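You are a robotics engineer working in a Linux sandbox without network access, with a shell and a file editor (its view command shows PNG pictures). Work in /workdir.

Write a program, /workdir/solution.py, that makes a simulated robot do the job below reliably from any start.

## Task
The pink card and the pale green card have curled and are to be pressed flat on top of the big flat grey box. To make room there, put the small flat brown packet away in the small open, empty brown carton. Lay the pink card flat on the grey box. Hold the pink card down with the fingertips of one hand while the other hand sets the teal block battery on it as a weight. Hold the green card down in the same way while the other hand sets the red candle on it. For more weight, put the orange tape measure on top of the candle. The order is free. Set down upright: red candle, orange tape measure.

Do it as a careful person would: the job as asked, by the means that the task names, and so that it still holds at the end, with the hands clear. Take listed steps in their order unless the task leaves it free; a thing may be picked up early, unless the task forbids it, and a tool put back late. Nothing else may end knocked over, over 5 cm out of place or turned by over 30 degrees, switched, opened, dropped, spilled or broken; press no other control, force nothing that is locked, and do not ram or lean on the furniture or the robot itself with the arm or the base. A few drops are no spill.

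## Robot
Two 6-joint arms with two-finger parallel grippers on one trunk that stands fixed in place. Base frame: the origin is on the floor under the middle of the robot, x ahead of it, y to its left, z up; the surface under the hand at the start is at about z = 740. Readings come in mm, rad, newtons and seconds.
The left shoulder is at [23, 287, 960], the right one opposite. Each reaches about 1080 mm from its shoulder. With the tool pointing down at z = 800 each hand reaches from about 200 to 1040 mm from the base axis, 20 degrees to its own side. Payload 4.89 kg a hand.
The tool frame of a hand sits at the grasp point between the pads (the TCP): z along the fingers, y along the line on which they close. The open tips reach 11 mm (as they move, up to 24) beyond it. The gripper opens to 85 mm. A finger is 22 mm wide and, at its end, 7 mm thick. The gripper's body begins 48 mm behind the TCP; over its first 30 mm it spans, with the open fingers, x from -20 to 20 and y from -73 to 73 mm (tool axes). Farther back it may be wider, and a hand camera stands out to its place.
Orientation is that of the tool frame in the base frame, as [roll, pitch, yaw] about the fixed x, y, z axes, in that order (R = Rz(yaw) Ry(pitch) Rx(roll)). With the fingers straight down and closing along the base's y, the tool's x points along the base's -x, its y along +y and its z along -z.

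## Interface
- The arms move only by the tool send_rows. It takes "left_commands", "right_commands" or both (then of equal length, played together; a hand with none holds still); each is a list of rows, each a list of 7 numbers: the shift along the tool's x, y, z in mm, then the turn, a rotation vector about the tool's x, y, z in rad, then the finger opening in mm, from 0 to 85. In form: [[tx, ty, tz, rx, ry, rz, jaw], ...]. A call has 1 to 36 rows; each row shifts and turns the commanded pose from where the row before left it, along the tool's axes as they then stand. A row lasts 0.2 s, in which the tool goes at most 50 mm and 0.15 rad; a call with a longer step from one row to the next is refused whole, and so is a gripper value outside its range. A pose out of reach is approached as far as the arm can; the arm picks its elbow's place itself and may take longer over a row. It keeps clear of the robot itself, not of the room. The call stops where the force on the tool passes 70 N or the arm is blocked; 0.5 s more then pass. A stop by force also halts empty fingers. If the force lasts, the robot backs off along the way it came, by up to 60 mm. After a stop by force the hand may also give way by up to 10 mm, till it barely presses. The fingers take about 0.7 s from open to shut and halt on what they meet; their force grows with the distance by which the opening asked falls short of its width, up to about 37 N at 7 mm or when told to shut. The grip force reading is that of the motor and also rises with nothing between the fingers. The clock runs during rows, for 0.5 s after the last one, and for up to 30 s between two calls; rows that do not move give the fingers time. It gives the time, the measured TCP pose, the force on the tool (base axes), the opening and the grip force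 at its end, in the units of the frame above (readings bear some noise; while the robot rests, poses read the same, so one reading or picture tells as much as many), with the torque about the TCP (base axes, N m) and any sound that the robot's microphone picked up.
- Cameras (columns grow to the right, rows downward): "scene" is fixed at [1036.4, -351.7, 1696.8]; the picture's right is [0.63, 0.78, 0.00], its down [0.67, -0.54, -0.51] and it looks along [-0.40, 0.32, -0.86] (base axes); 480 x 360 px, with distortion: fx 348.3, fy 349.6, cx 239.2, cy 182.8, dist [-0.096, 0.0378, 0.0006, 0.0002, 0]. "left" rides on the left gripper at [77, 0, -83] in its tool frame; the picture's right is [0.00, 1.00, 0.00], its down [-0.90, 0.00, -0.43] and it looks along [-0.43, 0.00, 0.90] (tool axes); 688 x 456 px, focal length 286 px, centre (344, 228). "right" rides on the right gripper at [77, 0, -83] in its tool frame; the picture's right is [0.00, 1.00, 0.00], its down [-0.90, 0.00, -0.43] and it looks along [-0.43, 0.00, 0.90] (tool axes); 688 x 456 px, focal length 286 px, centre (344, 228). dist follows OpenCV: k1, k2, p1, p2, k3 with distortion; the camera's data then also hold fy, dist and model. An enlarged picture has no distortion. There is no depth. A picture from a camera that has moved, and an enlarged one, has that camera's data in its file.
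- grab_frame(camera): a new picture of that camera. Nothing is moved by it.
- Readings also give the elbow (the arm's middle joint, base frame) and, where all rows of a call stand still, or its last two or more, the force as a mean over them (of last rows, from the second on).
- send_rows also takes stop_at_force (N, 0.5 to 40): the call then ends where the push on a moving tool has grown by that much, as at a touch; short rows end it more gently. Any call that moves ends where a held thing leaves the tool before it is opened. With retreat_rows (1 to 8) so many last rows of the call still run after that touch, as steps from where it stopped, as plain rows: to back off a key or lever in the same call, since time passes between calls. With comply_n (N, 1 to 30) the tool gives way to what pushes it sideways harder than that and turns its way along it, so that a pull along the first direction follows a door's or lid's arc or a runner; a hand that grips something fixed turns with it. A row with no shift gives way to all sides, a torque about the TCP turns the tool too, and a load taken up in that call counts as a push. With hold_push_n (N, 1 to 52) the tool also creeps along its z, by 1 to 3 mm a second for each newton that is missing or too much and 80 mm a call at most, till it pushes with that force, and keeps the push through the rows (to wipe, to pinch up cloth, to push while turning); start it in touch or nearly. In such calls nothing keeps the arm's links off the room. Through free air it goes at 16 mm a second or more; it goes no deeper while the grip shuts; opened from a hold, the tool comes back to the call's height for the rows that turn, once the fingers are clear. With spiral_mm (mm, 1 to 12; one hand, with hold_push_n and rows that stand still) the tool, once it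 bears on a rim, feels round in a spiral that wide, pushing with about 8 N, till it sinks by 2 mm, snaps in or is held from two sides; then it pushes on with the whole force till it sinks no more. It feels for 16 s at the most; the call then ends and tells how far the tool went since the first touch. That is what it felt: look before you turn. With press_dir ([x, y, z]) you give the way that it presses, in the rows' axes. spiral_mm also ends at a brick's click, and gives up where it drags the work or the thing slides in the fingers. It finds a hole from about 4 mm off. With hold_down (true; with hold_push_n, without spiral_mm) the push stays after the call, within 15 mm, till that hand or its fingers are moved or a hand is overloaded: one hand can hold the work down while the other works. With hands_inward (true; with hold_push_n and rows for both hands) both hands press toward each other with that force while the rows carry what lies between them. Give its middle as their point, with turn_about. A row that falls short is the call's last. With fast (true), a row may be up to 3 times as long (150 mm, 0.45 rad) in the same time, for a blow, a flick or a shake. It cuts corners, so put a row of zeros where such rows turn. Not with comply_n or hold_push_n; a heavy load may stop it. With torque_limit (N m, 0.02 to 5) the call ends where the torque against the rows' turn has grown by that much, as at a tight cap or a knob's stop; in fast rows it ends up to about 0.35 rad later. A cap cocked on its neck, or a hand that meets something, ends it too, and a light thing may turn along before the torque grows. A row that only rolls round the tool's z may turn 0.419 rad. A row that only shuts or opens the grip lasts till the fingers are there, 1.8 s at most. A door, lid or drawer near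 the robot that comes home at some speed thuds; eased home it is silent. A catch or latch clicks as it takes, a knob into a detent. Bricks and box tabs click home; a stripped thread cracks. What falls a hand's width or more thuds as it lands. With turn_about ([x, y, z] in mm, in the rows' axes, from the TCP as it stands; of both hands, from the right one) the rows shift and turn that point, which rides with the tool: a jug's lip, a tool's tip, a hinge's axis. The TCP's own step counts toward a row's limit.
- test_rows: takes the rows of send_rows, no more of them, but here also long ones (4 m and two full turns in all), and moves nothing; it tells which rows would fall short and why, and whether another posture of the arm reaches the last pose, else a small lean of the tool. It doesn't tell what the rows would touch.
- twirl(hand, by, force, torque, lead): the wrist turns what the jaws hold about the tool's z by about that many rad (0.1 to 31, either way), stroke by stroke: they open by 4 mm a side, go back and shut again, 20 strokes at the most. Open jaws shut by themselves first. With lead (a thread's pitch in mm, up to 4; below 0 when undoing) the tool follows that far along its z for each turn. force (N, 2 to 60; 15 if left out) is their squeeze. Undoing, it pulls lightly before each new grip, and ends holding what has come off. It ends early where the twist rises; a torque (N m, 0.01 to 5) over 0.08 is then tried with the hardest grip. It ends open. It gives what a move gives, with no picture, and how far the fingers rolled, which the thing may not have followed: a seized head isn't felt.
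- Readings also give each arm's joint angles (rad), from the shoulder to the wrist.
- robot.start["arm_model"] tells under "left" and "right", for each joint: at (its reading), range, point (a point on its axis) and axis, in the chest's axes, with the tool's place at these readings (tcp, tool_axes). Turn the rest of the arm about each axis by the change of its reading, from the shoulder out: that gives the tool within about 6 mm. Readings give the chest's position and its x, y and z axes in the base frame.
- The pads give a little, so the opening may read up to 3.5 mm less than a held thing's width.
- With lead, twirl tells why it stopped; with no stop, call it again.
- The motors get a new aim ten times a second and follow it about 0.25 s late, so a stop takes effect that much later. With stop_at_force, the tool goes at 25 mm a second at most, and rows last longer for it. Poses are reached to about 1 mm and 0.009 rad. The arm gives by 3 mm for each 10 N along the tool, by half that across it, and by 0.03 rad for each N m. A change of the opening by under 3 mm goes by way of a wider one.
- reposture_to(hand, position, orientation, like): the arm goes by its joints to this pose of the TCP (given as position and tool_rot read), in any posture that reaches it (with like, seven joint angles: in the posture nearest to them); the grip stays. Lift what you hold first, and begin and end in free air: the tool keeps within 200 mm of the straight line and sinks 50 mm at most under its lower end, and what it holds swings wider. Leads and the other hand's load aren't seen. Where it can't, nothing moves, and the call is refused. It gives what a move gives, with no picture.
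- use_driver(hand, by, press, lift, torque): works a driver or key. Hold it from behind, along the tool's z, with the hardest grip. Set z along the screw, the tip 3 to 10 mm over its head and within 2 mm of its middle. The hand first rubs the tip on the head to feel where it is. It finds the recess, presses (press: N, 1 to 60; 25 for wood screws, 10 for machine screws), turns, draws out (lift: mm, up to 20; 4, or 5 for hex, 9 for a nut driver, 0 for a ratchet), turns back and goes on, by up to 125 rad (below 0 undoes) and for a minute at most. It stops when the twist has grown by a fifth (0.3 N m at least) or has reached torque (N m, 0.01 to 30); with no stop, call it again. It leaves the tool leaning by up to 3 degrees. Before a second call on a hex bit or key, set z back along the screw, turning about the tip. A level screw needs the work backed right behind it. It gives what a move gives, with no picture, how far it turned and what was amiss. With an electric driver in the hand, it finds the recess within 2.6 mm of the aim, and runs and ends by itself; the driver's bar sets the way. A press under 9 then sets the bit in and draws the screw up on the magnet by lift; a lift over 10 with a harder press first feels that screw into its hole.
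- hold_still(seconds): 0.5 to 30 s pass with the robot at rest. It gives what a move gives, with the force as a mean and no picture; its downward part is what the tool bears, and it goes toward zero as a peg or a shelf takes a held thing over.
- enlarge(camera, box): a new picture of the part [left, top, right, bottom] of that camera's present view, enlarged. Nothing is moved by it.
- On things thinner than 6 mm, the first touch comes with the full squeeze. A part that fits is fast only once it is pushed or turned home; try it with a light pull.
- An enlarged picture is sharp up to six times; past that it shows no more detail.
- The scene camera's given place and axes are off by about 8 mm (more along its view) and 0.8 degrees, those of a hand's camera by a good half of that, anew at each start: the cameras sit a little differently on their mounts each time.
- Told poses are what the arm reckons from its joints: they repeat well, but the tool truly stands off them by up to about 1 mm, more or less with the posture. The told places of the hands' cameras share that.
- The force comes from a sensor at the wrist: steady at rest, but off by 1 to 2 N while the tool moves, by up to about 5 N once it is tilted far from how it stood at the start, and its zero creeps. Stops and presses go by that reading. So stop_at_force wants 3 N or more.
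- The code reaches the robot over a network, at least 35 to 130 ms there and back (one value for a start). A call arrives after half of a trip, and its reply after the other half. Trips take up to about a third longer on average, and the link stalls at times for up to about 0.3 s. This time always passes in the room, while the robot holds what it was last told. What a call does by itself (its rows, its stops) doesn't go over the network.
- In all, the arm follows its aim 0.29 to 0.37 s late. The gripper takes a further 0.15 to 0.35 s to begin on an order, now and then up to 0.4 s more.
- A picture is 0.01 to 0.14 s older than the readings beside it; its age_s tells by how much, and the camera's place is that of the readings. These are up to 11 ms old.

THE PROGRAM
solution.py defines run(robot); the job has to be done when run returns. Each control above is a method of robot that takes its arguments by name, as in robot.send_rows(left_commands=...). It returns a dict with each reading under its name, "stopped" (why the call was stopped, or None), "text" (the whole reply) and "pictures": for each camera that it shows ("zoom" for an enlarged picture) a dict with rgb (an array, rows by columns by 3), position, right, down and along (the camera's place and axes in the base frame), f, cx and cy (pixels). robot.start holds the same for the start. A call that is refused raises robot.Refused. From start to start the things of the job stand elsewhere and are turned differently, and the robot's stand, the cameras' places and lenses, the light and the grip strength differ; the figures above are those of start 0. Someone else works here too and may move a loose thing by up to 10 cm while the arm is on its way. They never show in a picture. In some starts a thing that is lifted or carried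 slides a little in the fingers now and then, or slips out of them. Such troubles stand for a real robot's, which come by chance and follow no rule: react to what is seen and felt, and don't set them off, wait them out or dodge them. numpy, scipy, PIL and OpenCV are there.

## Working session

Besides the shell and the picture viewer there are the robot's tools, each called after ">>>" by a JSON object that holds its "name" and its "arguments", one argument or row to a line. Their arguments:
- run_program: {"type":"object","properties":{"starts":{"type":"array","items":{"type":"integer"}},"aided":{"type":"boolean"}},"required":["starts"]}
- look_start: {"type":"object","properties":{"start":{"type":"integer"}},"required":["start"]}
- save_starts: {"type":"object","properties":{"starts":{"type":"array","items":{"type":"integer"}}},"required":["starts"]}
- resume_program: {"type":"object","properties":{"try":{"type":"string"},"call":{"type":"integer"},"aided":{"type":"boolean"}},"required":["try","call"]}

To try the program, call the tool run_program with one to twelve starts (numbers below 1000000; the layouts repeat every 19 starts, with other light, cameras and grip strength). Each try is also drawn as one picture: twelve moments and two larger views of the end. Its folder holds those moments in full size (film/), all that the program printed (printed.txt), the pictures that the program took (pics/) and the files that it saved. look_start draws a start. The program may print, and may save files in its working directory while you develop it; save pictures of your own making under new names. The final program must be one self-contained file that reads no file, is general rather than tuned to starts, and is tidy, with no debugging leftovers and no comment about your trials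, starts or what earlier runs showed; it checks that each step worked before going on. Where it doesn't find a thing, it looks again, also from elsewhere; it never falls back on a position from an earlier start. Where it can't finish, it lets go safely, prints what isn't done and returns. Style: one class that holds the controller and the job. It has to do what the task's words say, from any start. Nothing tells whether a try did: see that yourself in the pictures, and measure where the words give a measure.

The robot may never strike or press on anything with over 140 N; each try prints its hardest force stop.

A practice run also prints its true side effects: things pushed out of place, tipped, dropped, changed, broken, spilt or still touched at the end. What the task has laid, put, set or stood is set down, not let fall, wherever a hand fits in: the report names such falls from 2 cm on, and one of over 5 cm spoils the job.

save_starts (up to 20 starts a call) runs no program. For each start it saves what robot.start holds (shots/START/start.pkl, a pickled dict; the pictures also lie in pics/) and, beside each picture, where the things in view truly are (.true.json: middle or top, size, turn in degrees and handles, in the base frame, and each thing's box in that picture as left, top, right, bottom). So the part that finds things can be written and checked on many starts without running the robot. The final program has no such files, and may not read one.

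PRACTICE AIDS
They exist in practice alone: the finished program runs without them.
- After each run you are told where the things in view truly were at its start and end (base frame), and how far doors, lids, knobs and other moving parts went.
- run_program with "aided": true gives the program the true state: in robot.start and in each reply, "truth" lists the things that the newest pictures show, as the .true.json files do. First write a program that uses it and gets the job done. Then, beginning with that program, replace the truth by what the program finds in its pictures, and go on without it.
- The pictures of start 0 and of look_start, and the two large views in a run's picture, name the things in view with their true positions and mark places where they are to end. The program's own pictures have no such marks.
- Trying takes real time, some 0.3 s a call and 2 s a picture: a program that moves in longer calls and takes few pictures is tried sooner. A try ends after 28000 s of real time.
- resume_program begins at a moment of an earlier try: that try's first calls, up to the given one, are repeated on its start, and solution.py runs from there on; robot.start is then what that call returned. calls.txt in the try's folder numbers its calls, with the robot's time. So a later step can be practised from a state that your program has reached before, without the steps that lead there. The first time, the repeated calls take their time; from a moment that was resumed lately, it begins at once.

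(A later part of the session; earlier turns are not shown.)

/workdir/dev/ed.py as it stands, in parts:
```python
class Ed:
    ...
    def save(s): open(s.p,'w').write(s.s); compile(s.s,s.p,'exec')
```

```bash
cd /workdir; sed -n 1160,1540p dev/core.py
```

```text
        return self.put_ways(targets, grasp, 125.0, 90.0), 2 * np.abs(slope - deg(53)) + np.abs(lean) + np.abs(along) / 200

    def card_ways(self, grasp):
        """For each free place on the box: over it, far edge down, the near edge let down, and drawn back."""
        x, y, yaw, pitch = combinations(np.arange(-90, 91, 30), np.arange(-60, 61, 30), deg(np.arange(0, 360, 15)), deg([25, 33]))
        local = shift(x, y, 0.5) @ turn(2, yaw)
        size = np.array(THINGS["pink card"]["size"])
        outline = place(local, np.c_[np.transpose(combinations(*[np.linspace(-0.5, 0.5, 5)] * 2)) * size[:2], np.zeros(25)])
        margin = (BOX[:2] / 2 - np.abs(outline[..., :2])).min((1, 2))
        for name, pose in self.without("pink card").items():
            margin = np.minimum(margin, box_distance(place(self.box, outline), pose, THINGS[name]["size"]).min(1))
        flat = self.box @ local @ grasp
        penalty = np.exp(-margin / 15) + 2 * (pitch - pitch.min()) + (self.box @ local)[:, 0, 3] / 600
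        best = np.argsort(np.where(margin > 10, penalty, np.inf).reshape(35, -1), axis=0)[2:]
        np.put_along_axis(penalty.reshape(35, -1), best, np.inf, 0)
        up, reach = np.sign(grasp[2, 1]), place(inv(grasp), corners("pink card"))[:, 2].max()
        tilted = flat @ shift(z=reach) @ turn(0, up * pitch) @ shift(z=-reach)
        lowest = place(tilted @ inv(grasp), corners("pink card"))[..., 2].min(1)
        tilted = shift(z=BOX_TOP + 1.5 - lowest) @ tilted
        tips = flat @ shift(z=fingertip(0))
        tips[:, 2, 3] = BOX_TOP + 8
        steep = turn(0, up * deg(50)) @ shift(0, up * 10, -fingertip(20))
        clear = tips @ shift(z=-32) @ steep
        ways = np.array([shift(z=45.0) @ tilted, tilted, tips @ steep, clear, shift(z=60.0) @ clear])
        return ways, np.where(margin > 10, penalty, np.inf)

    def stack_ways(self, name, grasp, base, along=0.0):
        """Ways to stand a thing on another, turned any way, this far along it from its middle.

        The battery keeps the side that it rested on; the others go upright.
        """
        level, size = stance(name, {**self.origin, **self.at}[name] if name == "battery" else np.eye(4))
        spot = self.at[base] @ shift(along, 0, (THINGS[base]["size"][2] + size[2]) / 2)
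        return self.put_ways(spot @ turn(2, deg(np.arange(0, 360, 15))) @ level.T, grasp, 45.0, way_in(name)), 0.0

    def parking_ways(self, name, lying, grasp):
        """Ways to set a thing aside: on a free part of the box, upright or else turned handily, or back as it lay."""
        x, y, yaw = combinations(np.arange(-105, 106, 35), np.arange(-90, 91, 45), deg(np.arange(0, 360, 30)))
        spots, size = self.box @ shift(x, y) @ turn(2, yaw), np.array(THINGS[name]["size"])
        crowded = np.full(len(spots), name not in BASES)
        for other, pose in self.without(name).items():
            crowded |= box_distance(spots[:, :3, 3], pose, THINGS[other]["size"]) < norm(size[:2]) / 2
        upright, fallen = (spots[~crowded] @ shift(z=sides[2] / 2) @ level.T
                           for level, sides in (stance(name, np.eye(4)), stance(name, lying)))
        penalty = np.r_[np.zeros(len(upright)), 3 + 2 * fallen[:, 0, 2], 6]
        return self.put_ways(np.vstack([upright, fallen, [lying]]), grasp, 55.0, way_in(name)), penalty

    def press_ways(self, card, end):
        """Ways to set the shut fingertips on one end of a card: over it, and just short of it."""
        yaw, tilt, across = combinations(deg(np.arange(0, 360, 10)), deg([-60, -50, -40, -30, 30, 40]), [-24, 0, 24])
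        spot = self.at[card] @ shift(end * (THINGS[card]["size"][0] / 2 - 16), across, THINGS[card]["size"][2] / 2)
        touch = spot @ pointing(yaw, tilt) @ shift(-FINGER_HALF_WIDTH * np.sign(tilt), 0, -fingertip(0))
        return np.array([shift(z=50.0) @ touch, shift(z=6.0) @ touch]), 0.3 * np.abs(tilt) + np.abs(across) / 60

    def plan_put(self, name, ways, hand, grasp, width, after=None, others=None):
        """The best of the ways to put a thing down: its cost, option and postures."""
        poses, penalty = ways(grasp)
        gap = self.opening(width) if width else 20.0
        rated = self.rate(hand, poses, gap, penalty, after, things=self.without(name), others=others)
        return rated[0] if rated else (np.inf, None, None)

    def plan_weighting(self, name, hand, grasp, width, after=None):
        """The best way for one hand to hold a card down and the other to set a weight on it.

        Returns the cost, the end that is held, the holding hand's option and postures, and the other's postures.
        """
        card, best = BASES[name], (np.inf,)
        for end in (-1, 1):
            poses, _ = self.stack_ways(name, grasp, card, -12.0 * end)
            puts = self.rate(hand, poses, self.opening(width), 0.0, after, things=self.without(name))
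            if not puts:
                continue
            presses, penalty = self.press_ways(card, end)
            holds = self.rate(OTHER[hand], presses, 0.0, penalty, things={**self.at, name: poses[2, 0] @ inv(grasp)})
            if not holds:
                continue
            holding = bulky(self.balls(OTHER[hand], np.array([q[-1] for _, _, q in holds[:250]]), 0.0))[:, SHOULDER_END:-PADS]
            for cost, _, q in puts[:10]:
                working = bulky(self.balls(hand, q[[0, 2, 3]], self.opening(width)))[:, SHOULDER_END:-PADS].reshape(-1, 4)
                apart = ball_distance(holding, working).min(1)
                total = np.where(apart > 22, cost + np.array([hold[0] for hold in holds[:250]]) + 2 * np.exp((12 - apart) / 14), np.inf)
                if total.min() < best[0]:
                    best = (total.min(), end, *holds[total.argmin()][1:], q)
        return best

    # ---------------------------------------------------------------- handling things

    def approach(self, choose, ways, look, alone=False):
        """Goes to where the best way begins and looks, till what is seen no longer shifts that way much.

        Less room is accepted only where no roomy way exists. Returns the hand, the option and its corrected poses.
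        """
        for _ in range(4):
            for self.daring in DARING:
                choice = choose()
                if choice:
                    break
            else:
                raise RuntimeError("there is no clear way to do the next step")
            hand, option, q = choice
            self.travel(hand, q[0], then=q, alone=alone)
            moved = self.settle(partial(look, hand, q))
            poses = ways()[:, option]
            off = inv(self.tool(hand)) @ poses[0]
            if moved < 10 and norm(off[:3, 3]) < 16 and np.trace(off[:3, :3]) > 2.95:
                self.reach(hand, poses[0], 10.0)
                return hand, option, poses
        raise RuntimeError("things do not stay where they were seen")

    def take(self, name, plan_put, look=None):
        """Picks a thing up, unless it is in a hand already; returns that hand.

        A weight that no single grip can bring to its place is picked up to be set aside first.
        """
        for hand, load in self.held.items():
            if load and load[0] == name:
                return hand

        def choose():
            choice = self.choose_pick(name, plan_put)
            if not choice and name in BASES and self.daring == DARING[-1]:
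                choice = self.choose_pick(name, partial(self.plan_put, name, partial(self.parking_ways, name, self.at[name])))
            if choice:
                self.jaw[choice[0]] = self.opening(self.grips(name)[1][choice[1]])
            return choice

        if name not in self.at:
            self.find(name)
        hand, option, (before, grip, lifted) = self.approach(
            choose, lambda: self.pick_ways(name), look or (lambda *_: self.confirm(name)))
        width = self.grips(name)[1][option]
        stopped = self.line(hand, grip, 5.0, stop_at_force=7) or self.set_jaw(hand, width - 15)
        if stopped or not self.gripping(hand) or not -6 < self.gap(hand) - width < 9:
            self.snags[hand].append(self.joints(hand))
            self.set_jaw(hand, self.opening(width))
            self.line(hand, before)
            raise RuntimeError(f"the {name} was not gripped ({stopped or 'the fingers closed on something else'})")
        self.done.discard(name)
        self.origin[name] = self.at.pop(name)
        self.held[hand] = (name, inv(self.origin[name]) @ self.tool(hand))
        self.reach(hand, lifted, 12.0)
        return hand

    def touch_down(self, hand, goal, early=12.0, late=8.0):
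        """Lowers the tool till it feels a surface about where the goal is; returns how high above it, or None."""
        stopped = self.line(hand, shift(z=early) @ goal, 5.0, stop_at_force=6)
        stopped = stopped or self.line(hand, shift(z=-late) @ goal, 1.5, stop_at_force=4)
        return self.tool(hand)[2, 3] - goal[2, 3] if stopped else None

    def release(self, hand, opening):
        name, grasp = self.held[hand]
        self.at[name], self.held[hand] = self.tool(hand) @ inv(grasp), None
        self.done.add(name)
        self.set_jaw(hand, opening)

    def set_down(self, hand, poses):
        """Lowers the held thing till it stands, lets go and draws back."""
        over, _, down, back = poses
        name = self.held[hand][0]
        height = self.touch_down(hand, down, late=22.0)
        if height is None or height > 22:
            self.line(hand, over)
            raise RuntimeError(f"the {name} met {'nothing' if height is None else 'something'} on its way down")
        self.release(hand, self.opening(self.gap(hand)))
        self.at[name] = down @ inv(self.tool(hand)) @ self.at[name]
        self.reach(hand, shift(z=max(height, 0)) @ back, 12.0)

    def carry(self, hand, ways, look, others=None):
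        """Brings the held thing over the best place for it; returns the poses that lead on from there."""
        name = self.held[hand][0]

        def choose():
            width = self.gap(hand) if self.jaw[hand] else 0.0
            cost, option, q = self.plan_put(name, ways, hand, self.held[hand][1], width, others=others)
            return (hand, option, q) if cost < np.inf else None

        return self.approach(choose, lambda: ways(self.held[hand][1])[0], look, alone=others is not None)[2]

    def hold_down(self, hand, touch):
        """Presses the fingertips on what lies under them and keeps that push."""
        height = self.touch_down(hand, touch, early=8.0)
        if height is None or abs(height) > 7:
            raise RuntimeError("the fingertips did not come down on the card")
        self.send({hand: np.array([self.tool(hand)] * 6)}, hold_push_n=7, hold_down=True,
                  press_dir=(-self.tool(hand)[2, :3]).tolist())

    def put_back(self, hand):
        """Sets the held thing aside or, failing that, on whatever lies under it."""
        name = self.held[hand][0]
        ways = partial(self.parking_ways, name, self.origin[name])
        self.attempt(lambda: self.set_down(hand, self.carry(hand, ways, lambda *_: self.check_grasp(hand, self.glance()))))
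        if self.held[hand]:
            start = self.tool(hand)
            self.line(hand, shift(z=TABLE - start[2, 3]) @ start, 5.0, stop_at_force=5)
            self.release(hand, 85.0)
            self.line(hand, shift(z=100.0) @ self.tool(hand))
        self.done.discard(name)

    # ---------------------------------------------------------------- the job

    def stow_packet(self):
        """Leans the packet in the carton, and sees that the carton stands round it."""
        def look(hand, _):
            self.carton = self.refit(self.carton, CARTON - WALL, [self.snap(hand)])

        hand = self.take("packet", partial(self.plan_put, "packet", self.carton_ways))
        self.set_down(hand, self.carry(hand, self.carton_ways, look))
        look(hand, None)
        if not self.in_place("packet"):
            self.done.discard("packet")
            raise RuntimeError("the packet is not in the carton")
        del self.at["packet"]

    def lay_card(self):
        """Pinches the pink card by its raised end and lets it down on the box, far edge first."""
        name, views = "pink card", []

        def look_at_card(hand, q):
            known = self.at[name]
            self.watch(known[:3, 3], OTHER[hand], busy=q, unlike=views)
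            views.append(self.snap(OTHER[hand]))
            if self.track(name, views[-1:]) and norm(self.at[name][:3, 3] - known[:3, 3]) > 18:
                views[:] = self.find(name)
            else:
                self.track(name, views)

        def look_at_box(hand, q):
            self.watch(self.box[:3, 3], OTHER[hand], busy=q, distance=280.0)
            seen = [self.snap(OTHER[hand])]
            self.box = self.refit(self.box, BOX, seen)
            self.check_grasp(hand, seen)
            if "green card" in self.at:
                self.track("green card", seen)

        if name in self.at or not any(self.held.values()):
            views += self.find(name)
        hand = self.take(name, partial(self.plan_put, name, self.card_ways), look_at_card)
        _, tilted, lowered, clear, away = self.carry(hand, self.card_ways, look_at_box)
        self.line(hand, tilted, 4.0, stop_at_force=4)
        self.release(hand, 20.0)
        for pose in (lowered, clear):
            self.line(hand, pose, 4.0, stop_at_force=6)
        self.at[name] = shift(*self.at[name][:2, 3], BOX_TOP + 1) @ turn(2, np.arctan2(*self.at[name][1::-1, 0]))
        self.reach(hand, away)
        self.find(name, enough=0.25)

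    def weight_card(self, name):
        """One hand holds a card down at one end while the other sets a weight on it."""
        card, plan = BASES[name], []

        def choose():
            plan[:] = self.plan_weighting(name, hand, self.held[hand][1], self.gap(hand))
            self.jaw[holder] = 0.0
            return (holder, *plan[2:4]) if plan[0] < np.inf else None

        def look(*_):
            self.check_grasp(hand, self.glance())

        if card not in self.at:
            self.find(card)
        hand = self.take(name, partial(self.plan_weighting, name))
        holder = OTHER[hand]
        _, _, (over, near) = self.approach(choose, lambda: self.press_ways(card, plan[1])[0],
                                           lambda *_: self.confirm(card))
        pressed = self.at[card]
        try:
            self.hold_down(holder, shift(z=-6.0) @ near)
            self.set_down(hand, self.carry(hand, lambda grasp: self.stack_ways(name, grasp, card, -12.0 * plan[1]),
                                           look, self.body(holder)))
        finally:
            self.line(holder, shift(z=15.0) @ near, 8.0)
        self.confirm(name, card)
        if norm(self.at[card][:2, 3] - pressed[:2, 3]) > 15:
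            self.done.discard(name)
            raise RuntimeError(f"the {card} was not under the fingertips")

    def top_candle(self):
        """Stands the tape measure on the candle, while the other hand's camera looks on."""
        name = "tape measure"

        def ways(grasp):
            return self.stack_ways(name, grasp, "candle")

        def look(hand, q):
            self.watch(self.at["candle"][:3, 3] + (0, 0, 50), OTHER[hand], busy=q)
            views = self.glance()
            self.check_grasp(hand, views)
            if not self.track("candle", views):
                self.find("candle", enough=0.1)
            if not self.in_place("candle"):
                raise RuntimeError("the candle no longer stands on the green card")

        hand = self.take(name, partial(self.plan_put, name, ways))
        self.set_down(hand, self.carry(hand, ways, look))
        self.confirm(name)

    def stands(self, name):
        """Whether a weight was last seen standing on the thing that it belongs on."""
        base = BASES[name]
        if name not in self.at or base not in self.at:
            return False
        pose, under = inv(self.at[base]) @ self.at[name], np.array(THINGS[base]["size"]) / 2
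        return ((pose[2, 2] > 0.95 or name == "battery") and abs(place(pose, corners(name))[:, 2].min() - under[2]) < 7
                and (np.abs(pose[:2, 3]) < under[:2] - 14).all())

    def in_place(self, name):
        """Whether a thing was brought to its place in the way asked and was last seen there."""
        if name in BASES:
            return name in self.done and self.stands(name) and self.in_place(BASES[name])
        if name not in self.at:
            return name == "packet" and name in self.done
        if name == "packet":
            return box_distance(self.at[name][:3, 3], self.carton @ shift(z=-CARTON[2] / 2), CARTON) < -5
        outline = place(self.at[name], corners(name))
        return np.abs(outline[:, 2] - BOX_TOP).max() < 5 and all(self.on_box(point, -15) for point in outline)

    def due(self, name):
        """Whether a thing has yet to be brought to its place, that place is ready, and nothing stands on the thing."""
        ready = name not in ("battery", "tape measure") or self.in_place(BASES[name])
        return ready and not self.in_place(name) and not any(BASES[top] == name and self.stands(top) for top in BASES)

    def inspect(self):
        """Draws the hands back and looks at everything on the box."""
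        for hand in SIDE:
            self.make_way(hand)
        self.watch(self.box[:3, 3], distance=300.0)
        self.confirm(*[name for name in self.at if name != "packet" and self.in_place(name)])

    def attempt(self, step):
        """Runs a step; tells whether it came to its end."""
        try:
            step()
        except (RuntimeError, LookupError, ValueError, self.robot.Refused) as trouble:
            print(trouble)
            return False
        return True

    def let_go(self, keep=None):
        """Puts back whatever the hands hold, but for one thing."""
        for hand, load in self.held.items():
            if load and load[0] != keep:
                self.put_back(hand)

    def work_on(self, name, step, tries):
        """One try at a step. Each failure makes the next try start from farther back."""
        self.let_go(keep=name if tries < 2 else None)
        if tries == 3:
            self.survey()
        if tries and name in self.at:
            self.find(name, enough=0.8)
        if self.due(name):
            step()

    def do_job(self):
        steps = {"packet": self.stow_packet, "pink card": self.lay_card, "battery": partial(self.weight_card, "battery"),
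                 "candle": partial(self.weight_card, "candle"), "tape measure": self.top_candle}
        tries, inspected = dict.fromkeys(steps, 0), False
        surveyed = any(self.attempt(self.survey) for _ in range(3))
        while surveyed:
            due = [name for name in steps if self.due(name) and tries[name] < TRIES]
            if due:
                self.attempt(partial(self.work_on, due[0], steps[due[0]], tries[due[0]]))
                tries[due[0]] += 1
            elif inspected:
                break
            else:
                self.attempt(self.let_go)
                self.attempt(self.inspect)
            inspected = not due
        for hand in SIDE if surveyed else ():
            self.attempt(partial(self.make_way, hand))
        missing = [name for name in steps if not self.in_place(name)]
        print("Not in place: " + ", ".join(missing) if missing else "The job is done.")


def run(robot):
    CardPresser(robot).do_job()
```

```bash
cd /workdir/dev; cat lg.sh; cat tail.py | head -120; for s in 43 45 46 49 52; do echo == $s; cat ../runs/010_start$s/printed.txt | head -20; wc -l ../runs/010_start$s/log.txt; done
```

```text
# usage: lg.sh dir from to   (call numbers)
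awk -v a=$2 -v b=$3 '{n=substr($2,2)+0; if(n>=a&&n<=b)print}' /workdir/runs/$1/log.txt | sed -e 's/; the commanded pose.*|/ |/' -e 's/the force on the tool changed by as much as was asked/force/' -e 's/ z\[-\?0.0, -\?0.0, 1.0\]//g' -e 's/\([0-9]\)\.0\([],]\)/\1\2/g' -e 's/^ *[0-9.]* //' -e 's/  */ /g' -e 's/ F\[[^]]*\]//' | grep -v -e '=watch' -e '=settle 0' | cut -c1-${4:-170}


# ---- development logging
import time as _time, pickle as _pickle, traceback as _tb
np.set_printoptions(precision=2, suppress=True, linewidth=200)
_NAMES = {'packet': 'flat packet', 'pink card': 'index card', 'green card': 'green index card', 'battery': 'teal nine volt battery', 'candle': 'red pillar candle', 'tape measure': 'orange tape measure'}
_LOG = open('log.txt', 'w')
_STATE = dict(depth=0, calls=0, truth={})


def _fmt(a):
    if isinstance(a, np.ndarray) and a.shape == (4, 4):
        return '<%s y%.0f z%s>' % (a[:3, 3].round(1).tolist(), np.degrees(np.arctan2(a[1, 0], a[0, 0])), a[:3, 2].round(2).tolist())
    if isinstance(a, np.ndarray): return str(a) if a.size <= 6 else 'A'
    if isinstance(a, (float, np.floating)): return '%.2f' % a
    if isinstance(a, (list, tuple)): return '[' + ','.join(_fmt(x) for x in a[:8]) + ']' if not (a and isinstance(a[0], dict)) else '%dv' % len(a)
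    if isinstance(a, dict) or callable(a): return '.'
    return str(a)


def _log(c, *a):
    print('%6.1f #%-3d %s%s' % (c.reading['time'], _STATE['calls'], ' ' * _STATE['depth'], ' '.join(map(str, a))), file=_LOG, flush=True)


def _wrap(name, after=None, quiet=False):
    inner = getattr(CardPresser, name)

    def outer(c, *a, **k):
        if not quiet: _log(c, name, *[_fmt(x) for x in a])
        _STATE['depth'] += 1
        try: r = inner(c, *a, **k)
        except Exception as ex:
            if not getattr(ex, 'told', 0): _log(c, '!!', name, repr(ex), '' if isinstance(ex, RuntimeError) else _tb.format_exc()); ex.told = 1
            raise
        finally: _STATE['depth'] -= 1
        if after: _log(c, '=' + name, after(c, a, r))
        return r
    setattr(CardPresser, name, outer)


def _true(n):
    t = _STATE['truth'].get(_NAMES.get(n))
    return ' TRUE %s y%s t%s' % (t.get('centre'), t.get('yaw'), t.get('tilt')) if t else ''


def _hand(c, h): return '%s %s gap %.1f F%s' % (h, _fmt(c.tool(h)), c.gap(h), c.reading[h + '_force'])


def _dump(c, a, r):
    _pickle.dump({k: v for k, v in c.__dict__.items() if k not in ('robot', 'reading', 'clutter')} | dict(heights=(c.clutter == 0).sum(2).astype(np.uint8)), open('state%d.pkl' % _STATE['calls'], 'wb'))
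    return ' '.join(n + _fmt(p) for n, p in c.at.items()) + ' box' + _fmt(c.box) + ' carton' + _fmt(c.carton)


for _n in ('stow_packet', 'lay_card', 'weight_card', 'top_candle', 'take', 'carry', 'find', 'make_way', 'look_round', 'put_back', 'slide_card', 'inspect', 'work_on'):
    if hasattr(CardPresser, _n): _wrap(_n)
_wrap('understand', _dump)
_wrap('settle', lambda c, a, r: _fmt(r), True)
_wrap('travel', lambda c, a, r: _hand(c, a[0]) + ' q%s' % c.joints(a[0]), True)
_wrap('watch', lambda c, a, r: r, True)
_wrap('track', lambda c, a, r: '%s %s %s' % (a[0], bool(r), _fmt(c.at.get(a[0]))) + _true(a[0]) + ' [%.2f]' % r, True)
_wrap('check_grasp', lambda c, a, r: _fmt(c.tool(a[0]) @ inv(c.held[a[0]][1])) + _true(c.held[a[0]][0]) + ' ' + _STATE.get('scores', ''), True)
_wrap('refit', lambda c, a, r: _fmt(r), True)
_wrap('set_jaw', lambda c, a, r: '%s ' % _fmt(a[1]) + _hand(c, a[0]), True)
_wrap('touch_down', lambda c, a, r: _fmt(r) + ' ' + _hand(c, a[0]), True)
_wrap('hold_down', lambda c, a, r: _hand(c, a[0]), True)
_fit = CardPresser.fit


def _fit2(c, *a, **k):
    r = _fit(c, *a, **k); _STATE['scores'] = '[%.2f]' % r[0]; return r


CardPresser.fit = _fit2


class _Spy:
    def __init__(s, robot): s.r = robot; s.start = robot.start; s.Refused = robot.Refused

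    def __getattr__(s, name):
        def call(**k):
            _STATE['calls'] += 1
            r = getattr(s.r, name)(**k)
            t = r.get('truth') or []
            for x in (t['things'] if isinstance(t, dict) else t): _STATE['truth'][x['name']] = x
            if r.get('stopped') or 'sound' in r.get('text', '').lower() or 'thud' in r.get('text', ''): _log(s.c, '  stop:', r.get('stopped'), '|', [l for l in r['text'].split('\n') if 'sound' in l.lower() or 'thud' in l])
            if name != 'grab_frame': print(_STATE['calls'], name, {a: b for a, b in k.items() if 'commands' not in a}, r['text'].replace('\n', ' '), file=_TEXT, flush=True)
            return r
        return call


_TEXT = open('texts.txt', 'w')


def run(robot):
    spy = _Spy(robot); spy.c = c = CardPresser(spy)
    try: c.do_job()
    except Exception: print(_tb.format_exc())
    _log(c, 'end cpu', _time.process_time())
== 43
the tape measure was not gripped (stopped in row 16 (right hand): the force on the tool changed by as much as was asked; the commanded pose now lies on the row's line, as far along as the tool got)
The job is done.
225 ../runs/010_start43/log.txt
== 45
The job is done.
126 ../runs/010_start45/log.txt
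== 46
the right arm did not arrive: stopped in row 28 (right hand): the arm was blocked; the commanded pose is now the measured one
The job is done.
135 ../runs/010_start46/log.txt
== 49
the candle was not gripped (stopped in row 16 (left hand): the arm was blocked (forearm on something outside); the commanded pose is now the measured one)
the tape measure slipped out of the fingers
The job is done.
176 ../runs/010_start49/log.txt
== 52
there is no clear way to do the next step
there is no clear way to do the next step
The job is done.
175 ../runs/010_start52/log.txt
```

```bash
cd /workdir/dev; grep -n '!!' ../runs/010_start{43,46,49,52}/log.txt | cut -c1-150; echo; bash lg.sh 010_start45 20 60 200
```

```text
../runs/010_start43/log.txt:184: 331.4 #182    !! take RuntimeError("the tape measure was not gripped (stopped in row 16 (right hand): the force on th
../runs/010_start46/log.txt:85: 207.2 #112    !! travel RuntimeError('the right arm did not arrive: stopped in row 28 (right hand): the arm was blocke
../runs/010_start49/log.txt:88: 233.6 #120    !! take RuntimeError('the candle was not gripped (stopped in row 16 (left hand): the arm was blocked (fo
../runs/010_start49/log.txt:134: 361.8 #167     !! travel RuntimeError('the tape measure slipped out of the fingers') 
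../runs/010_start52/log.txt:68: 177.1 #93     !! carry RuntimeError('there is no clear way to do the next step') 
../runs/010_start52/log.txt:72: 178.5 #94    !! weight_card RuntimeError('there is no clear way to do the next step') 

#33 understand 20v
#33 =understand packet<[757, 42.5, 839] y80> pink card<[436.2, -102.5, 855] y-1 z[0.06, -0.04, 1]> green card<[648.5, 133.5, 830.5] y80> battery<[421.9, 358.2, 748.5] y92> candle<[574.9, 271.6, 775] y
#33 work_on packet . 0
#33 stow_packet
#33 take packet .
#34 =travel left <[743.6, -24.1, 891.3] y80 z[0.11, 0.63, -0.77]> gap 85.0 q[ 0.59 1.17 0.45 1.3 2.2 -1.06]
#36 =track packet True <[754.9, 45.2, 839] y80> TRUE [755, 44, 839] y80.0 t0 [0.39]
#36 =settle 3.39
#39 =set_jaw 45.00 left <[748.5, 10.1, 854.3] y80 z[0.12, 0.64, -0.76]> gap 60.1
#40 carry left . .
#41 =travel left <[554, -372.9, 960.4] y-5 z[-0.23, -0.4, -0.89]> gap 60.4 q[ 0.75 1.14 0.37 1.62 1.11 -2.41]
#42 =refit <[566, -363.8, 840] y93>
#42 =settle 4.00
#45 stop: stopped in row 4 (left hand): force | []
#45 =touch_down 13.22 left <[559.7, -372.5, 847.1] y-2 z[-0.2, -0.41, -0.89]> gap 60.4
#46 =set_jaw 85.00 left <[559.6, -372.5, 847.1] y-2 z[-0.2, -0.41, -0.89]> gap 84.8
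#48 =refit <[566, -359.8, 840] y90>
#48 work_on pink card . 0
#48 lay_card
#48 find pink card
#48 make_way left [[ 0.43 0.14 1.79 1.93 1.57 -0.09]]
#50 =travel right <[479.3, -77.4, 1002] y-150 z[0, -0, -1]> gap 85.0 q[ 0.44 0.14 1.79 1.93 1.57 -0.09]
#51 =track pink card True <[436, -102.2, 855.1] y-0 z[0.11, -0.02, 0.99]> TRUE [435, -100, 852] y0.0 t7 [0.40]
#52 =travel right <[543.7, -40.2, 909.6] y-150 z[-0.62, -0.35, -0.71]> gap 85.0 q[ 0.46 0.85 0.94 1.01 1.61 -0.05]
#53 =track pink card True <[436, -101.9, 854.1] y-0 z[0.1, -0, 0.99]> TRUE [435, -100, 852] y0.0 t7 [0.80]
#53 take pink card . .
#54 =travel left <[346.5, -22, 863.3] y-145 z[0.57, -0.82, -0.05]> gap 25.1 q[ 0.53 0.38 2.51 1.27 -1.14 -1.51]
#55 =travel right <[444.5, -116.6, 1008.7] y-60 z[-0.21, 0.36, -0.91]> gap 85.0 q[ 0.18 0.01 1.93 1.78 1.17 -1.95]
#56 =track pink card True <[437.5, -102.2, 853.4] y-0 z[0.1, -0.02, 0.99]> TRUE [435, -100, 852] y0.0 t7 [0.40]
#56 =track pink card True <[436.4, -102.1, 853.8] y-0 z[0.1, -0.01, 0.99]> TRUE [435, -100, 852] y0.0 t7 [1.19]
#59 =set_jaw -15.00 left <[371, -55.9, 861.3] y-145 z[0.57, -0.82, -0.05]> gap 2.3
#60 carry left . .
#60 make_way right A
```

```bash
cd /workdir/dev; ls ../runs/010_start45 | head -20; grep '=understand' ../runs/010_start45/log.txt | cut -c300-600; grep -n -i 'carton' ../runs/010_start45/*.txt | grep -v log.txt | cut -c1-300 | head; bash lg.sh 010_start46 100 125 220
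```

```text
calls.txt
film
film.png
log.txt
pics
printed.txt
solution.py
state33.pkl
texts.txt
re<[782.8, -154.9, 774.0] y-77 z[0.0, 0.0, 1.0]> box<[696.7, 53.3, 830.0] y170 z[0.0, 0.0, 1.0]> carton<[562.0, -364.0, 840.0] y90 z[0.0, 0.0, 1.0]>
#101 =track candle True <[815.4, 781.9, 775] y0> TRUE [817, 785, 775] y-58.0 t0 [0.44]
#104 =track candle True <[815.5, 781.9, 775] y0> TRUE [817, 785, 775] y-58.0 t0 [0.45]
#104 =settle 67.78
#105 =travel left <[782.4, 724.4, 830.9] y60 z[0.4, 0.69, -0.61]> gap 85.0 q[-0.43 0.9 1.63 3.34 2.05 -2.73]
#107 =track candle True <[815.9, 783.1, 775] y0> TRUE [817, 785, 775] y-58.0 t0 [0.55]
#107 =settle 1.22
#110 =set_jaw 45.00 left <[813.3, 779.3, 783.4] y60 z[0.4, 0.68, -0.61]> gap 59.3
#112 stop: stopped in row 28 (right hand): the arm was blocked | []
#112 !! travel RuntimeError('the right arm did not arrive: stopped in row 28 (right hand): the arm was blocked; the commanded pose is now the measured one') 
#112 work_on candle . 1
#112 weight_card candle
#112 take candle .
#113 =travel right <[749.3, 275.4, 905.8] y-9 z[0.76, -0.12, -0.64]> gap 0.0 q[ 0.81 1.27 0.5 2.37 2.25 -2.4 ]
#115 =track green card True <[776.7, 325.3, 830.5] y101> TRUE [776, 325, 830] y-79.0 t90 [0.20]
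#115 =settle 1.49
#118 stop: stopped in row 11 (right hand): force | []
#118 =touch_down -1.07 right <[751, 276.3, 854] y-10 z[0.76, -0.13, -0.64]> gap 0.0
#119 =hold_down right <[750.8, 276.4, 853.4] y-10 z[0.76, -0.13, -0.63]> gap 0.0
#119 carry left . . A
#122 =travel left <[776.3, 341.5, 919.5] y-110 z[-0.26, -0.75, -0.61]> gap 59.3 q[-0.3 0.85 1. 1.2 0.88 0.68]
#124 =check_grasp <[773.4, 336.9, 911] y-169 z[0, 0.01, 1]> TRUE [774, 335, 911] y133.0 t0 [0.16]
```

```bash
cd /workdir/dev; bash lg.sh 010_start49 108 130 220; echo; bash lg.sh 010_start43 170 200 200
```

```text
#108 stop: stopped in row 11 (left hand): force | []
#108 =touch_down 0.39 left <[866.1, 162.2, 860] y41 z[-0.01, -0, -1]> gap 26.0
#109 =set_jaw 51.00 left <[865.9, 162.2, 860.2] y41 z[-0.01, -0, -1]> gap 50.8
#113 =track battery True <[871.3, 167.4, 852.5] y44 z[0.72, 0.69, 0]> TRUE [864, 161, 841] y-139.0 t0 [0.20]
#113 =track pink card True <[857.1, 157.3, 831] y-138> TRUE [855, 155, 831] y41.0 t0 [0.55]
#113 work_on candle . 0
#113 weight_card candle
#113 take candle .
#114 =travel left <[796.9, 320.8, 864.9] y120 z[-0.31, 0.53, -0.79]> gap 80.0 q[ 0.11 1. 0.8 1.37 2.09 -0.82]
#116 =track candle True <[770, 365.9, 775] y0> TRUE [770, 365, 775] y-42.0 t0 [0.49]
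#118 stop: stopped in row 16 (left hand): the arm was blocked (forearm on something outside) | []
#119 =set_jaw 79.23 left <[783.2, 347.4, 818.7] y120 z[-0.28, 0.53, -0.8]> gap 80.0
#120 !! take RuntimeError('the candle was not gripped (stopped in row 16 (left hand): the arm was blocked (forearm on something outside); the commanded pose is now the measured one)') 
#120 work_on candle . 1
#120 find candle
#120 make_way left [[0.63 1.07 0.75 2.22 1.4 2.76]]
#122 =travel right <[716.8, 272.7, 887.4] y60 z[0.21, 0.37, -0.91]> gap 84.9 q[0.63 1.07 0.75 2.23 1.4 2.76]
#123 =track candle True <[769.1, 364.1, 775] y0> TRUE [770, 365, 775] y-42.0 t0 [0.39]
#123 make_way right [[-0.04 0.54 1.22 1.76 1.57 -1.61]]
#125 =travel left <[768, 314.7, 1005.5] y90 z[-0, 0, -1]> gap 84.9 q[-0.04 0.55 1.22 1.76 1.58 -1.61]
#126 =track candle True <[770, 365.5, 775] y0> TRUE [770, 365, 775] y-42.0 t0 [0.74]
#127 =travel right <[772.1, 239.6, 973.7] y-90 z[0, 0.71, -0.71]> gap 84.9 q[ 0.45 1.07 0.65 2.13 0.88 -0.97]
#128 =track candle True <[770.5, 365.5, 775] y0> TRUE [770, 365, 775] y-42.0 t0 [1.05]
#128 weight_card candle
#128 take candle .
#128 make_way right A

#170 stop: stopped in row 10 (right hand): force | []
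#170 =touch_down 1.77 right <[770.9, -128.5, 877.5] y-28 z[-0.12, 0.06, -0.99]> gap 59.1
#171 =set_jaw 84.10 right <[770.7, -128.5, 877.7] y-28 z[-0.12, 0.06, -0.99]> gap 84.3
#175 =track candle True <[769, -128.9, 865.8] y12> TRUE [769, -127, 866] y-110.0 t0 [0.33]
#175 =track green card True <[758.1, -126.6, 830.5] y-1> TRUE [760, -124, 830] y177.0 t90 [0.38]
#175 work_on tape measure . 0
#175 top_candle
#175 take tape measure .
#176 =travel right <[800.1, -281.9, 857.4] y-172 z[-0.26, -0.03, -0.97]> gap 84.3 q[ 0.01 0.9 0.96 1.59 1.6 -0.12]
#178 =track tape measure True <[779.9, -284.6, 774] y98> TRUE [780, -284, 774] y-173.0 t0 [0.20]
#178 =settle 1.52
#180 stop: stopped in row 16 (right hand): force | []
#181 =set_jaw 85.00 right <[785.2, -285.5, 798.5] y-172 z[-0.25, -0.03, -0.97]> gap 84.3
#182 !! take RuntimeError("the tape measure was not gripped (stopped in row 16 (right hand): force; the commanded pose now lies on the row's line, as far along as the tool got)") 
#182 work_on tape measure . 1
#182 find tape measure
#183 =travel right <[787.7, -269.6, 929] y60 z[-0.22, -0.37, -0.9]> gap 84.3 q[0.13 0.86 0.87 1.45 1.91 2.27]
#184 =track tape measure True <[779, -284.8, 774] y98> TRUE [780, -284, 774] y-173.0 t0 [0.29]
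#185 =travel right <[772.4, -281.4, 910.3] y150 z[0.37, -0.21, -0.9]> gap 84.3 q[0.09 0.56 1.63 2.56 1.81 0.56]
#186 =track tape measure True <[779, -284.2, 774] y98> TRUE [780, -284, 774] y-173.0 t0 [0.60]
#187 =travel right <[753.7, -241.3, 1000.6] y-60 z[0, 0.01, -1]> gap 84.3 q[ 0.06 0.54 1.24 1.78 1.57 -2.03]
#188 =track tape measure True <[778.7, -284.5, 774] y97> TRUE [780, -284, 774] y-173.0 t0 [0.90]
#188 top_candle
#188 take tape measure .
#189 =travel right <[767.5, -286, 871] y-173 z[0.13, 0.02, -0.99]> gap 84.3 q[-0.01 0.62 1.52 2.26 1.55 -0.13]
#191 =track tape measure True <[778, -284.1, 774] y95> TRUE [780, -284, 774] y-173.0 t0 [0.21]
#194 =set_jaw 45.00 right <[777.6, -284.5, 794.2] y-175 z[0.14, 0.01, -0.99]> gap 60.9
#195 carry right . .
#197 =travel right <[769.8, -128.7, 1000] y-33 z[-0.11, 0.08, -0.99]> gap 60.9 q[ 0.18 0.73 0.91 1.54 1.47 -2.4 ]
#198 =travel left <[699.6, -8.5, 984.5] y-60 z[0.35, -0.61, -0.71]> gap 85.0 q[0.25 0.51 1.69 2.8 1.04 2.51]
#200 =check_grasp <[769.1, -128.6, 979.8] y-123> TRUE [769, -128, 980] y-31.0 t0 [0.36]
#200 =track candle True <[769, -126.7, 865.8] y12> TRUE [769, -127, 866] y-110.0 t0 [0.54]
#200 =settle 2.27
```

View /workdir/runs/010_start45/film.png

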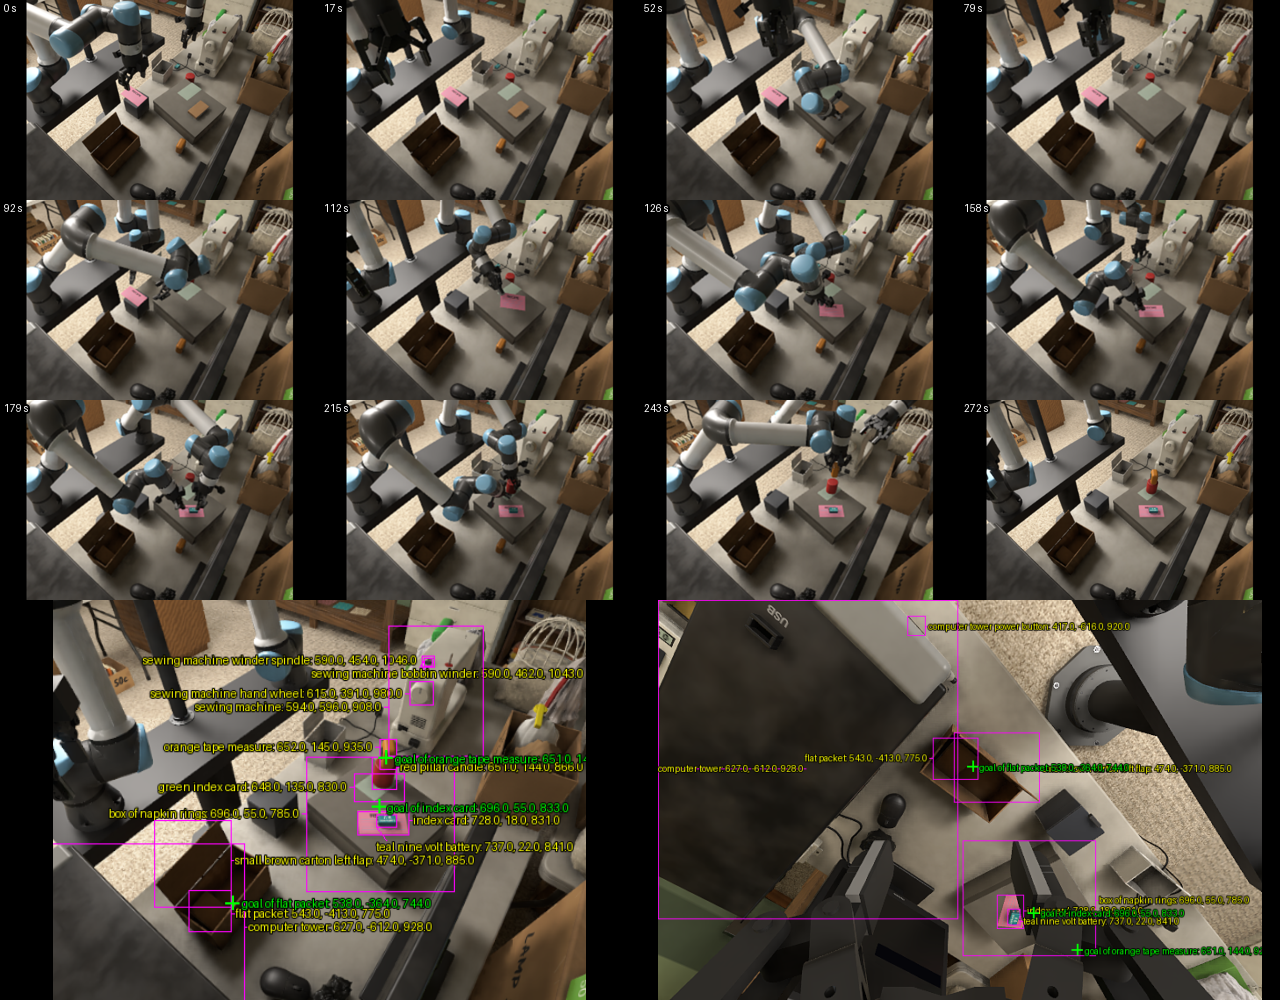

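```bash
cd /workdir/dev; awk '{n=substr($2,2)+0; if(n>=41&&n<=53)print}' ../runs/010_start45/log.txt | cut -c1-170; ls ../runs/010_start45/film ../runs/010_start45/pics | head -70; awk '$1>=45 && $1<=50' ../runs/010_start45/texts.txt | cut -c1-700
```

```text
  61.6 #41     =travel left <[554.0, -372.9, 960.4] y-5 z[-0.23, -0.4, -0.89]> gap 60.4 F[-0.3, -0.2, -0.9] q[ 0.75  1.14  0.37  1.62  1.11 -2.41]
  61.6 #42      =refit <[566.0, -363.8, 840.0] y93 z[0.0, 0.0, 1.0]>
  61.6 #42     =settle 4.00
  68.0 #45       stop: stopped in row 4 (left hand): the force on the tool changed by as much as was asked; the commanded pose now lies on the row's line, as far along as
  69.3 #45    =touch_down 13.22 left <[559.7, -372.5, 847.1] y-2 z[-0.2, -0.41, -0.89]> gap 60.4 F[-0.7, -0.8, 0.2]
  70.6 #46    =set_jaw 85.00 left <[559.6, -372.5, 847.1] y-2 z[-0.2, -0.41, -0.89]> gap 84.8 F[-0.3, -0.7, -0.7]
  72.9 #48    =refit <[566.0, -359.8, 840.0] y90 z[0.0, 0.0, 1.0]>
  72.9 #48  work_on pink card . 0
  72.9 #48   lay_card
  72.9 #48    find pink card
  72.9 #48       make_way left [[ 0.43  0.14  1.79  1.93  1.57 -0.09]]
  81.7 #50      =travel right <[479.3, -77.4, 1002.0] y-150 z[0.0, -0.0, -1.0]> gap 85.0 F[0.2, 0.0, 1.0] q[ 0.44  0.14  1.79  1.93  1.57 -0.09]
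  81.7 #50     =watch right
  81.7 #51     =track pink card True <[436.0, -102.2, 855.1] y-0 z[0.11, -0.02, 0.99]> TRUE [435.0, -100.0, 852.0] y0.0 t7 [0.40]
  84.9 #52      =travel right <[543.7, -40.2, 909.6] y-150 z[-0.62, -0.35, -0.71]> gap 85.0 F[0.4, 1.5, 0.5] q[ 0.46  0.85  0.94  1.01  1.61 -0.05]
  84.9 #52     =watch right
  84.9 #53     =track pink card True <[436.0, -101.9, 854.1] y-0 z[0.1, -0.0, 0.99]> TRUE [435.0, -100.0, 852.0] y0.0 t7 [0.80]
  84.9 #53    take pink card . .
../runs/010_start45/film:
00_0s.png
01_17s.png
02_52s.png
03_79s.png
04_92s.png
05_112s.png
06_126s.png
07_158s.png
08_179s.png
09_215s.png
10_243s.png
11_272s.png

../runs/010_start45/pics:
000_left.json
000_left.png
000_right.json
000_right.png
000_scene.json
000_scene.png
002_left.json
002_left.png
003_right.json
003_right.png
005_left.json
005_left.png
006_right.json
006_right.png
009_left.json
009_left.png
010_right.json
010_right.png
012_left.json
012_left.png
013_right.json
013_right.png
015_left.json
015_left.png
016_right.json
016_right.png
019_left.json
019_left.png
020_right.json
020_right.png
022_left.json
022_left.png
023_right.json
023_right.png
025_left.json
025_left.png
026_right.json
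026_right.png
029_left.json
029_left.png
030_right.json
030_right.png
032_left.json
032_left.png
033_right.json
033_right.png
035_left.json
035_left.png
036_right.json
036_right.png
039_left.json
039_left.png
040_right.json
040_right.png
048_left.json
45 send_rows {'stop_at_force': 4} time: 69.3 left_position: [559.7, -372.5, 847.1] left_tool_rot: [2.712, 0.204, -0.037] left_force: [-0.7, -0.8, 0.2] left_moment: [0.0, -0.03, 0.01] left_finger_gap: 60.4 left_finger_force: 40.9 left_joint angles: [0.75, 1.166, 0.0, 0.609, 1.923, 1.121, -2.349] left_elbow: [341.0, 149.0, 1126.8] right_position: [622.1, -210.3, 1299.1] right_tool_rot: [-3.14, 0.174, -2.705] right_force: [0.0, -0.1, 0.6] right_moment: [-0.01, 0.0, 0.03] right_finger_gap: 85.1 right_finger_force: 0.0 right_joint angles: [0.108, 0.185, 0.0, 1.014, 1.365, 1.517, -0.323] right_elbow: [137.0, -405.0, 1378.0] left joints allow a turn about the tool's z of: [0.698, -5.411] chest posi
46 send_rows {} time: 70.6 left_position: [559.6, -372.5, 847.1] left_tool_rot: [2.712, 0.204, -0.037] left_force: [-0.3, -0.7, -0.7] left_mean force: [-0.52, -0.92, -0.52] left_moment: [0.03, -0.02, 0.0] left_finger_gap: 84.8 left_finger_force: 0.0 left_joint angles: [0.75, 1.166, 0.0, 0.609, 1.923, 1.121, -2.349] left_elbow: [341.0, 149.0, 1126.8] right_position: [622.2, -210.3, 1299.1] right_tool_rot: [-3.14, 0.174, -2.705] right_force: [0.1, -0.3, 0.5] right_mean force: [-0.09, -0.22, 0.57] right_moment: [0.01, 0.01, 0.03] right_finger_gap: 85.1 right_finger_force: 0.1 right_joint angles: [0.108, 0.185, 0.0, 1.014, 1.365, 1.517, -0.323] right_elbow: [137.0, -405.0, 1378.0] left joints al
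47 send_rows {} time: 72.9 left_position: [577.7, -335.7, 926.6] left_tool_rot: [2.712, 0.202, -0.037] left_force: [-0.5, -1.0, -1.6] left_moment: [0.03, -0.02, -0.01] left_finger_gap: 84.8 left_finger_force: 0.0 left_joint angles: [0.705, 1.045, 0.0, 0.639, 1.81, 1.115, -2.4] left_elbow: [336.0, 177.0, 1173.0] right_position: [622.2, -210.2, 1299.1] right_tool_rot: [-3.14, 0.174, -2.705] right_force: [-0.4, -0.2, 0.1] right_moment: [0.03, -0.08, 0.01] right_finger_gap: 85.1 right_finger_force: 0.1 right_joint angles: [0.108, 0.185, 0.0, 1.014, 1.365, 1.517, -0.323] right_elbow: [137.0, -405.0, 1378.0] left joints allow a turn about the tool's z of: [0.524, -5.411] chest position: [-0.1, 0.0
49 send_rows {} time: 78.9 left_position: [478.0, 468.7, 1261.5] left_tool_rot: [3.141, 0.002, 1.541] left_force: [0.2, -0.2, -0.6] left_moment: [0.03, 0.02, 0.0] left_finger_gap: 84.8 left_finger_force: 0.1 left_joint angles: [-0.44, -0.173, 0.0, 1.419, 1.246, 1.571, -2.04] left_elbow: [-3.2, 383.0, 1379.0] right_position: [622.3, -210.2, 1299.0] right_tool_rot: [-3.14, 0.174, -2.705] right_force: [0.0, -0.1, 0.7] right_moment: [0.0, -0.01, 0.01] right_finger_gap: 85.1 right_finger_force: 0.1 right_joint angles: [0.108, 0.185, 0.0, 1.014, 1.365, 1.515, -0.323] right_elbow: [137.0, -405.0, 1378.0] left joints allow a turn about the tool's z of: [0.873, -5.061] chest position: [-0.1, 0.1, 960
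50 send_rows {} time: 81.7 left_position: [478.0, 468.6, 1261.5] left_tool_rot: [3.14, -0.002, 1.544] left_force: [0.1, -0.1, -0.5] left_moment: [0.02, 0.0, 0.0] left_finger_gap: 84.8 left_finger_force: 0.1 left_joint angles: [-0.438, -0.173, 0.0, 1.419, 1.248, 1.573, -2.035] left_elbow: [-3.2, 383.0, 1379.0] right_position: [479.3, -77.4, 1002.0] right_tool_rot: [-3.136, 0.002, -2.618] right_force: [0.2, 0.0, 1.0] right_moment: [0.01, 0.02, 0.0] right_finger_gap: 85.1 right_finger_force: 0.0 right_joint angles: [0.436, 0.136, 0.0, 1.792, 1.93, 1.574, -0.087] right_elbow: [109.1, -388.9, 1381.0] right joints allow a turn about the tool's z of: [3.142, -2.967] chest position: [-0.2, 0.0, 960.
```

```bash
cd /workdir/dev; python3 -c "
from PIL import Image
import glob
fs=sorted(glob.glob('../runs/010_start45/film/*.png'))
ims=[Image.open(fs[i]).convert('RGB') for i in (2,3,4,5)]
print(ims[0].size)
w,h=ims[0].size
o=Image.new('RGB',(2*w,2*h))
for i,m in enumerate(ims): o.paste(m,((i%2)*w,(i//2)*h))
o.save('/tmp/a45.png')
"
```

```text
(640, 400)
```

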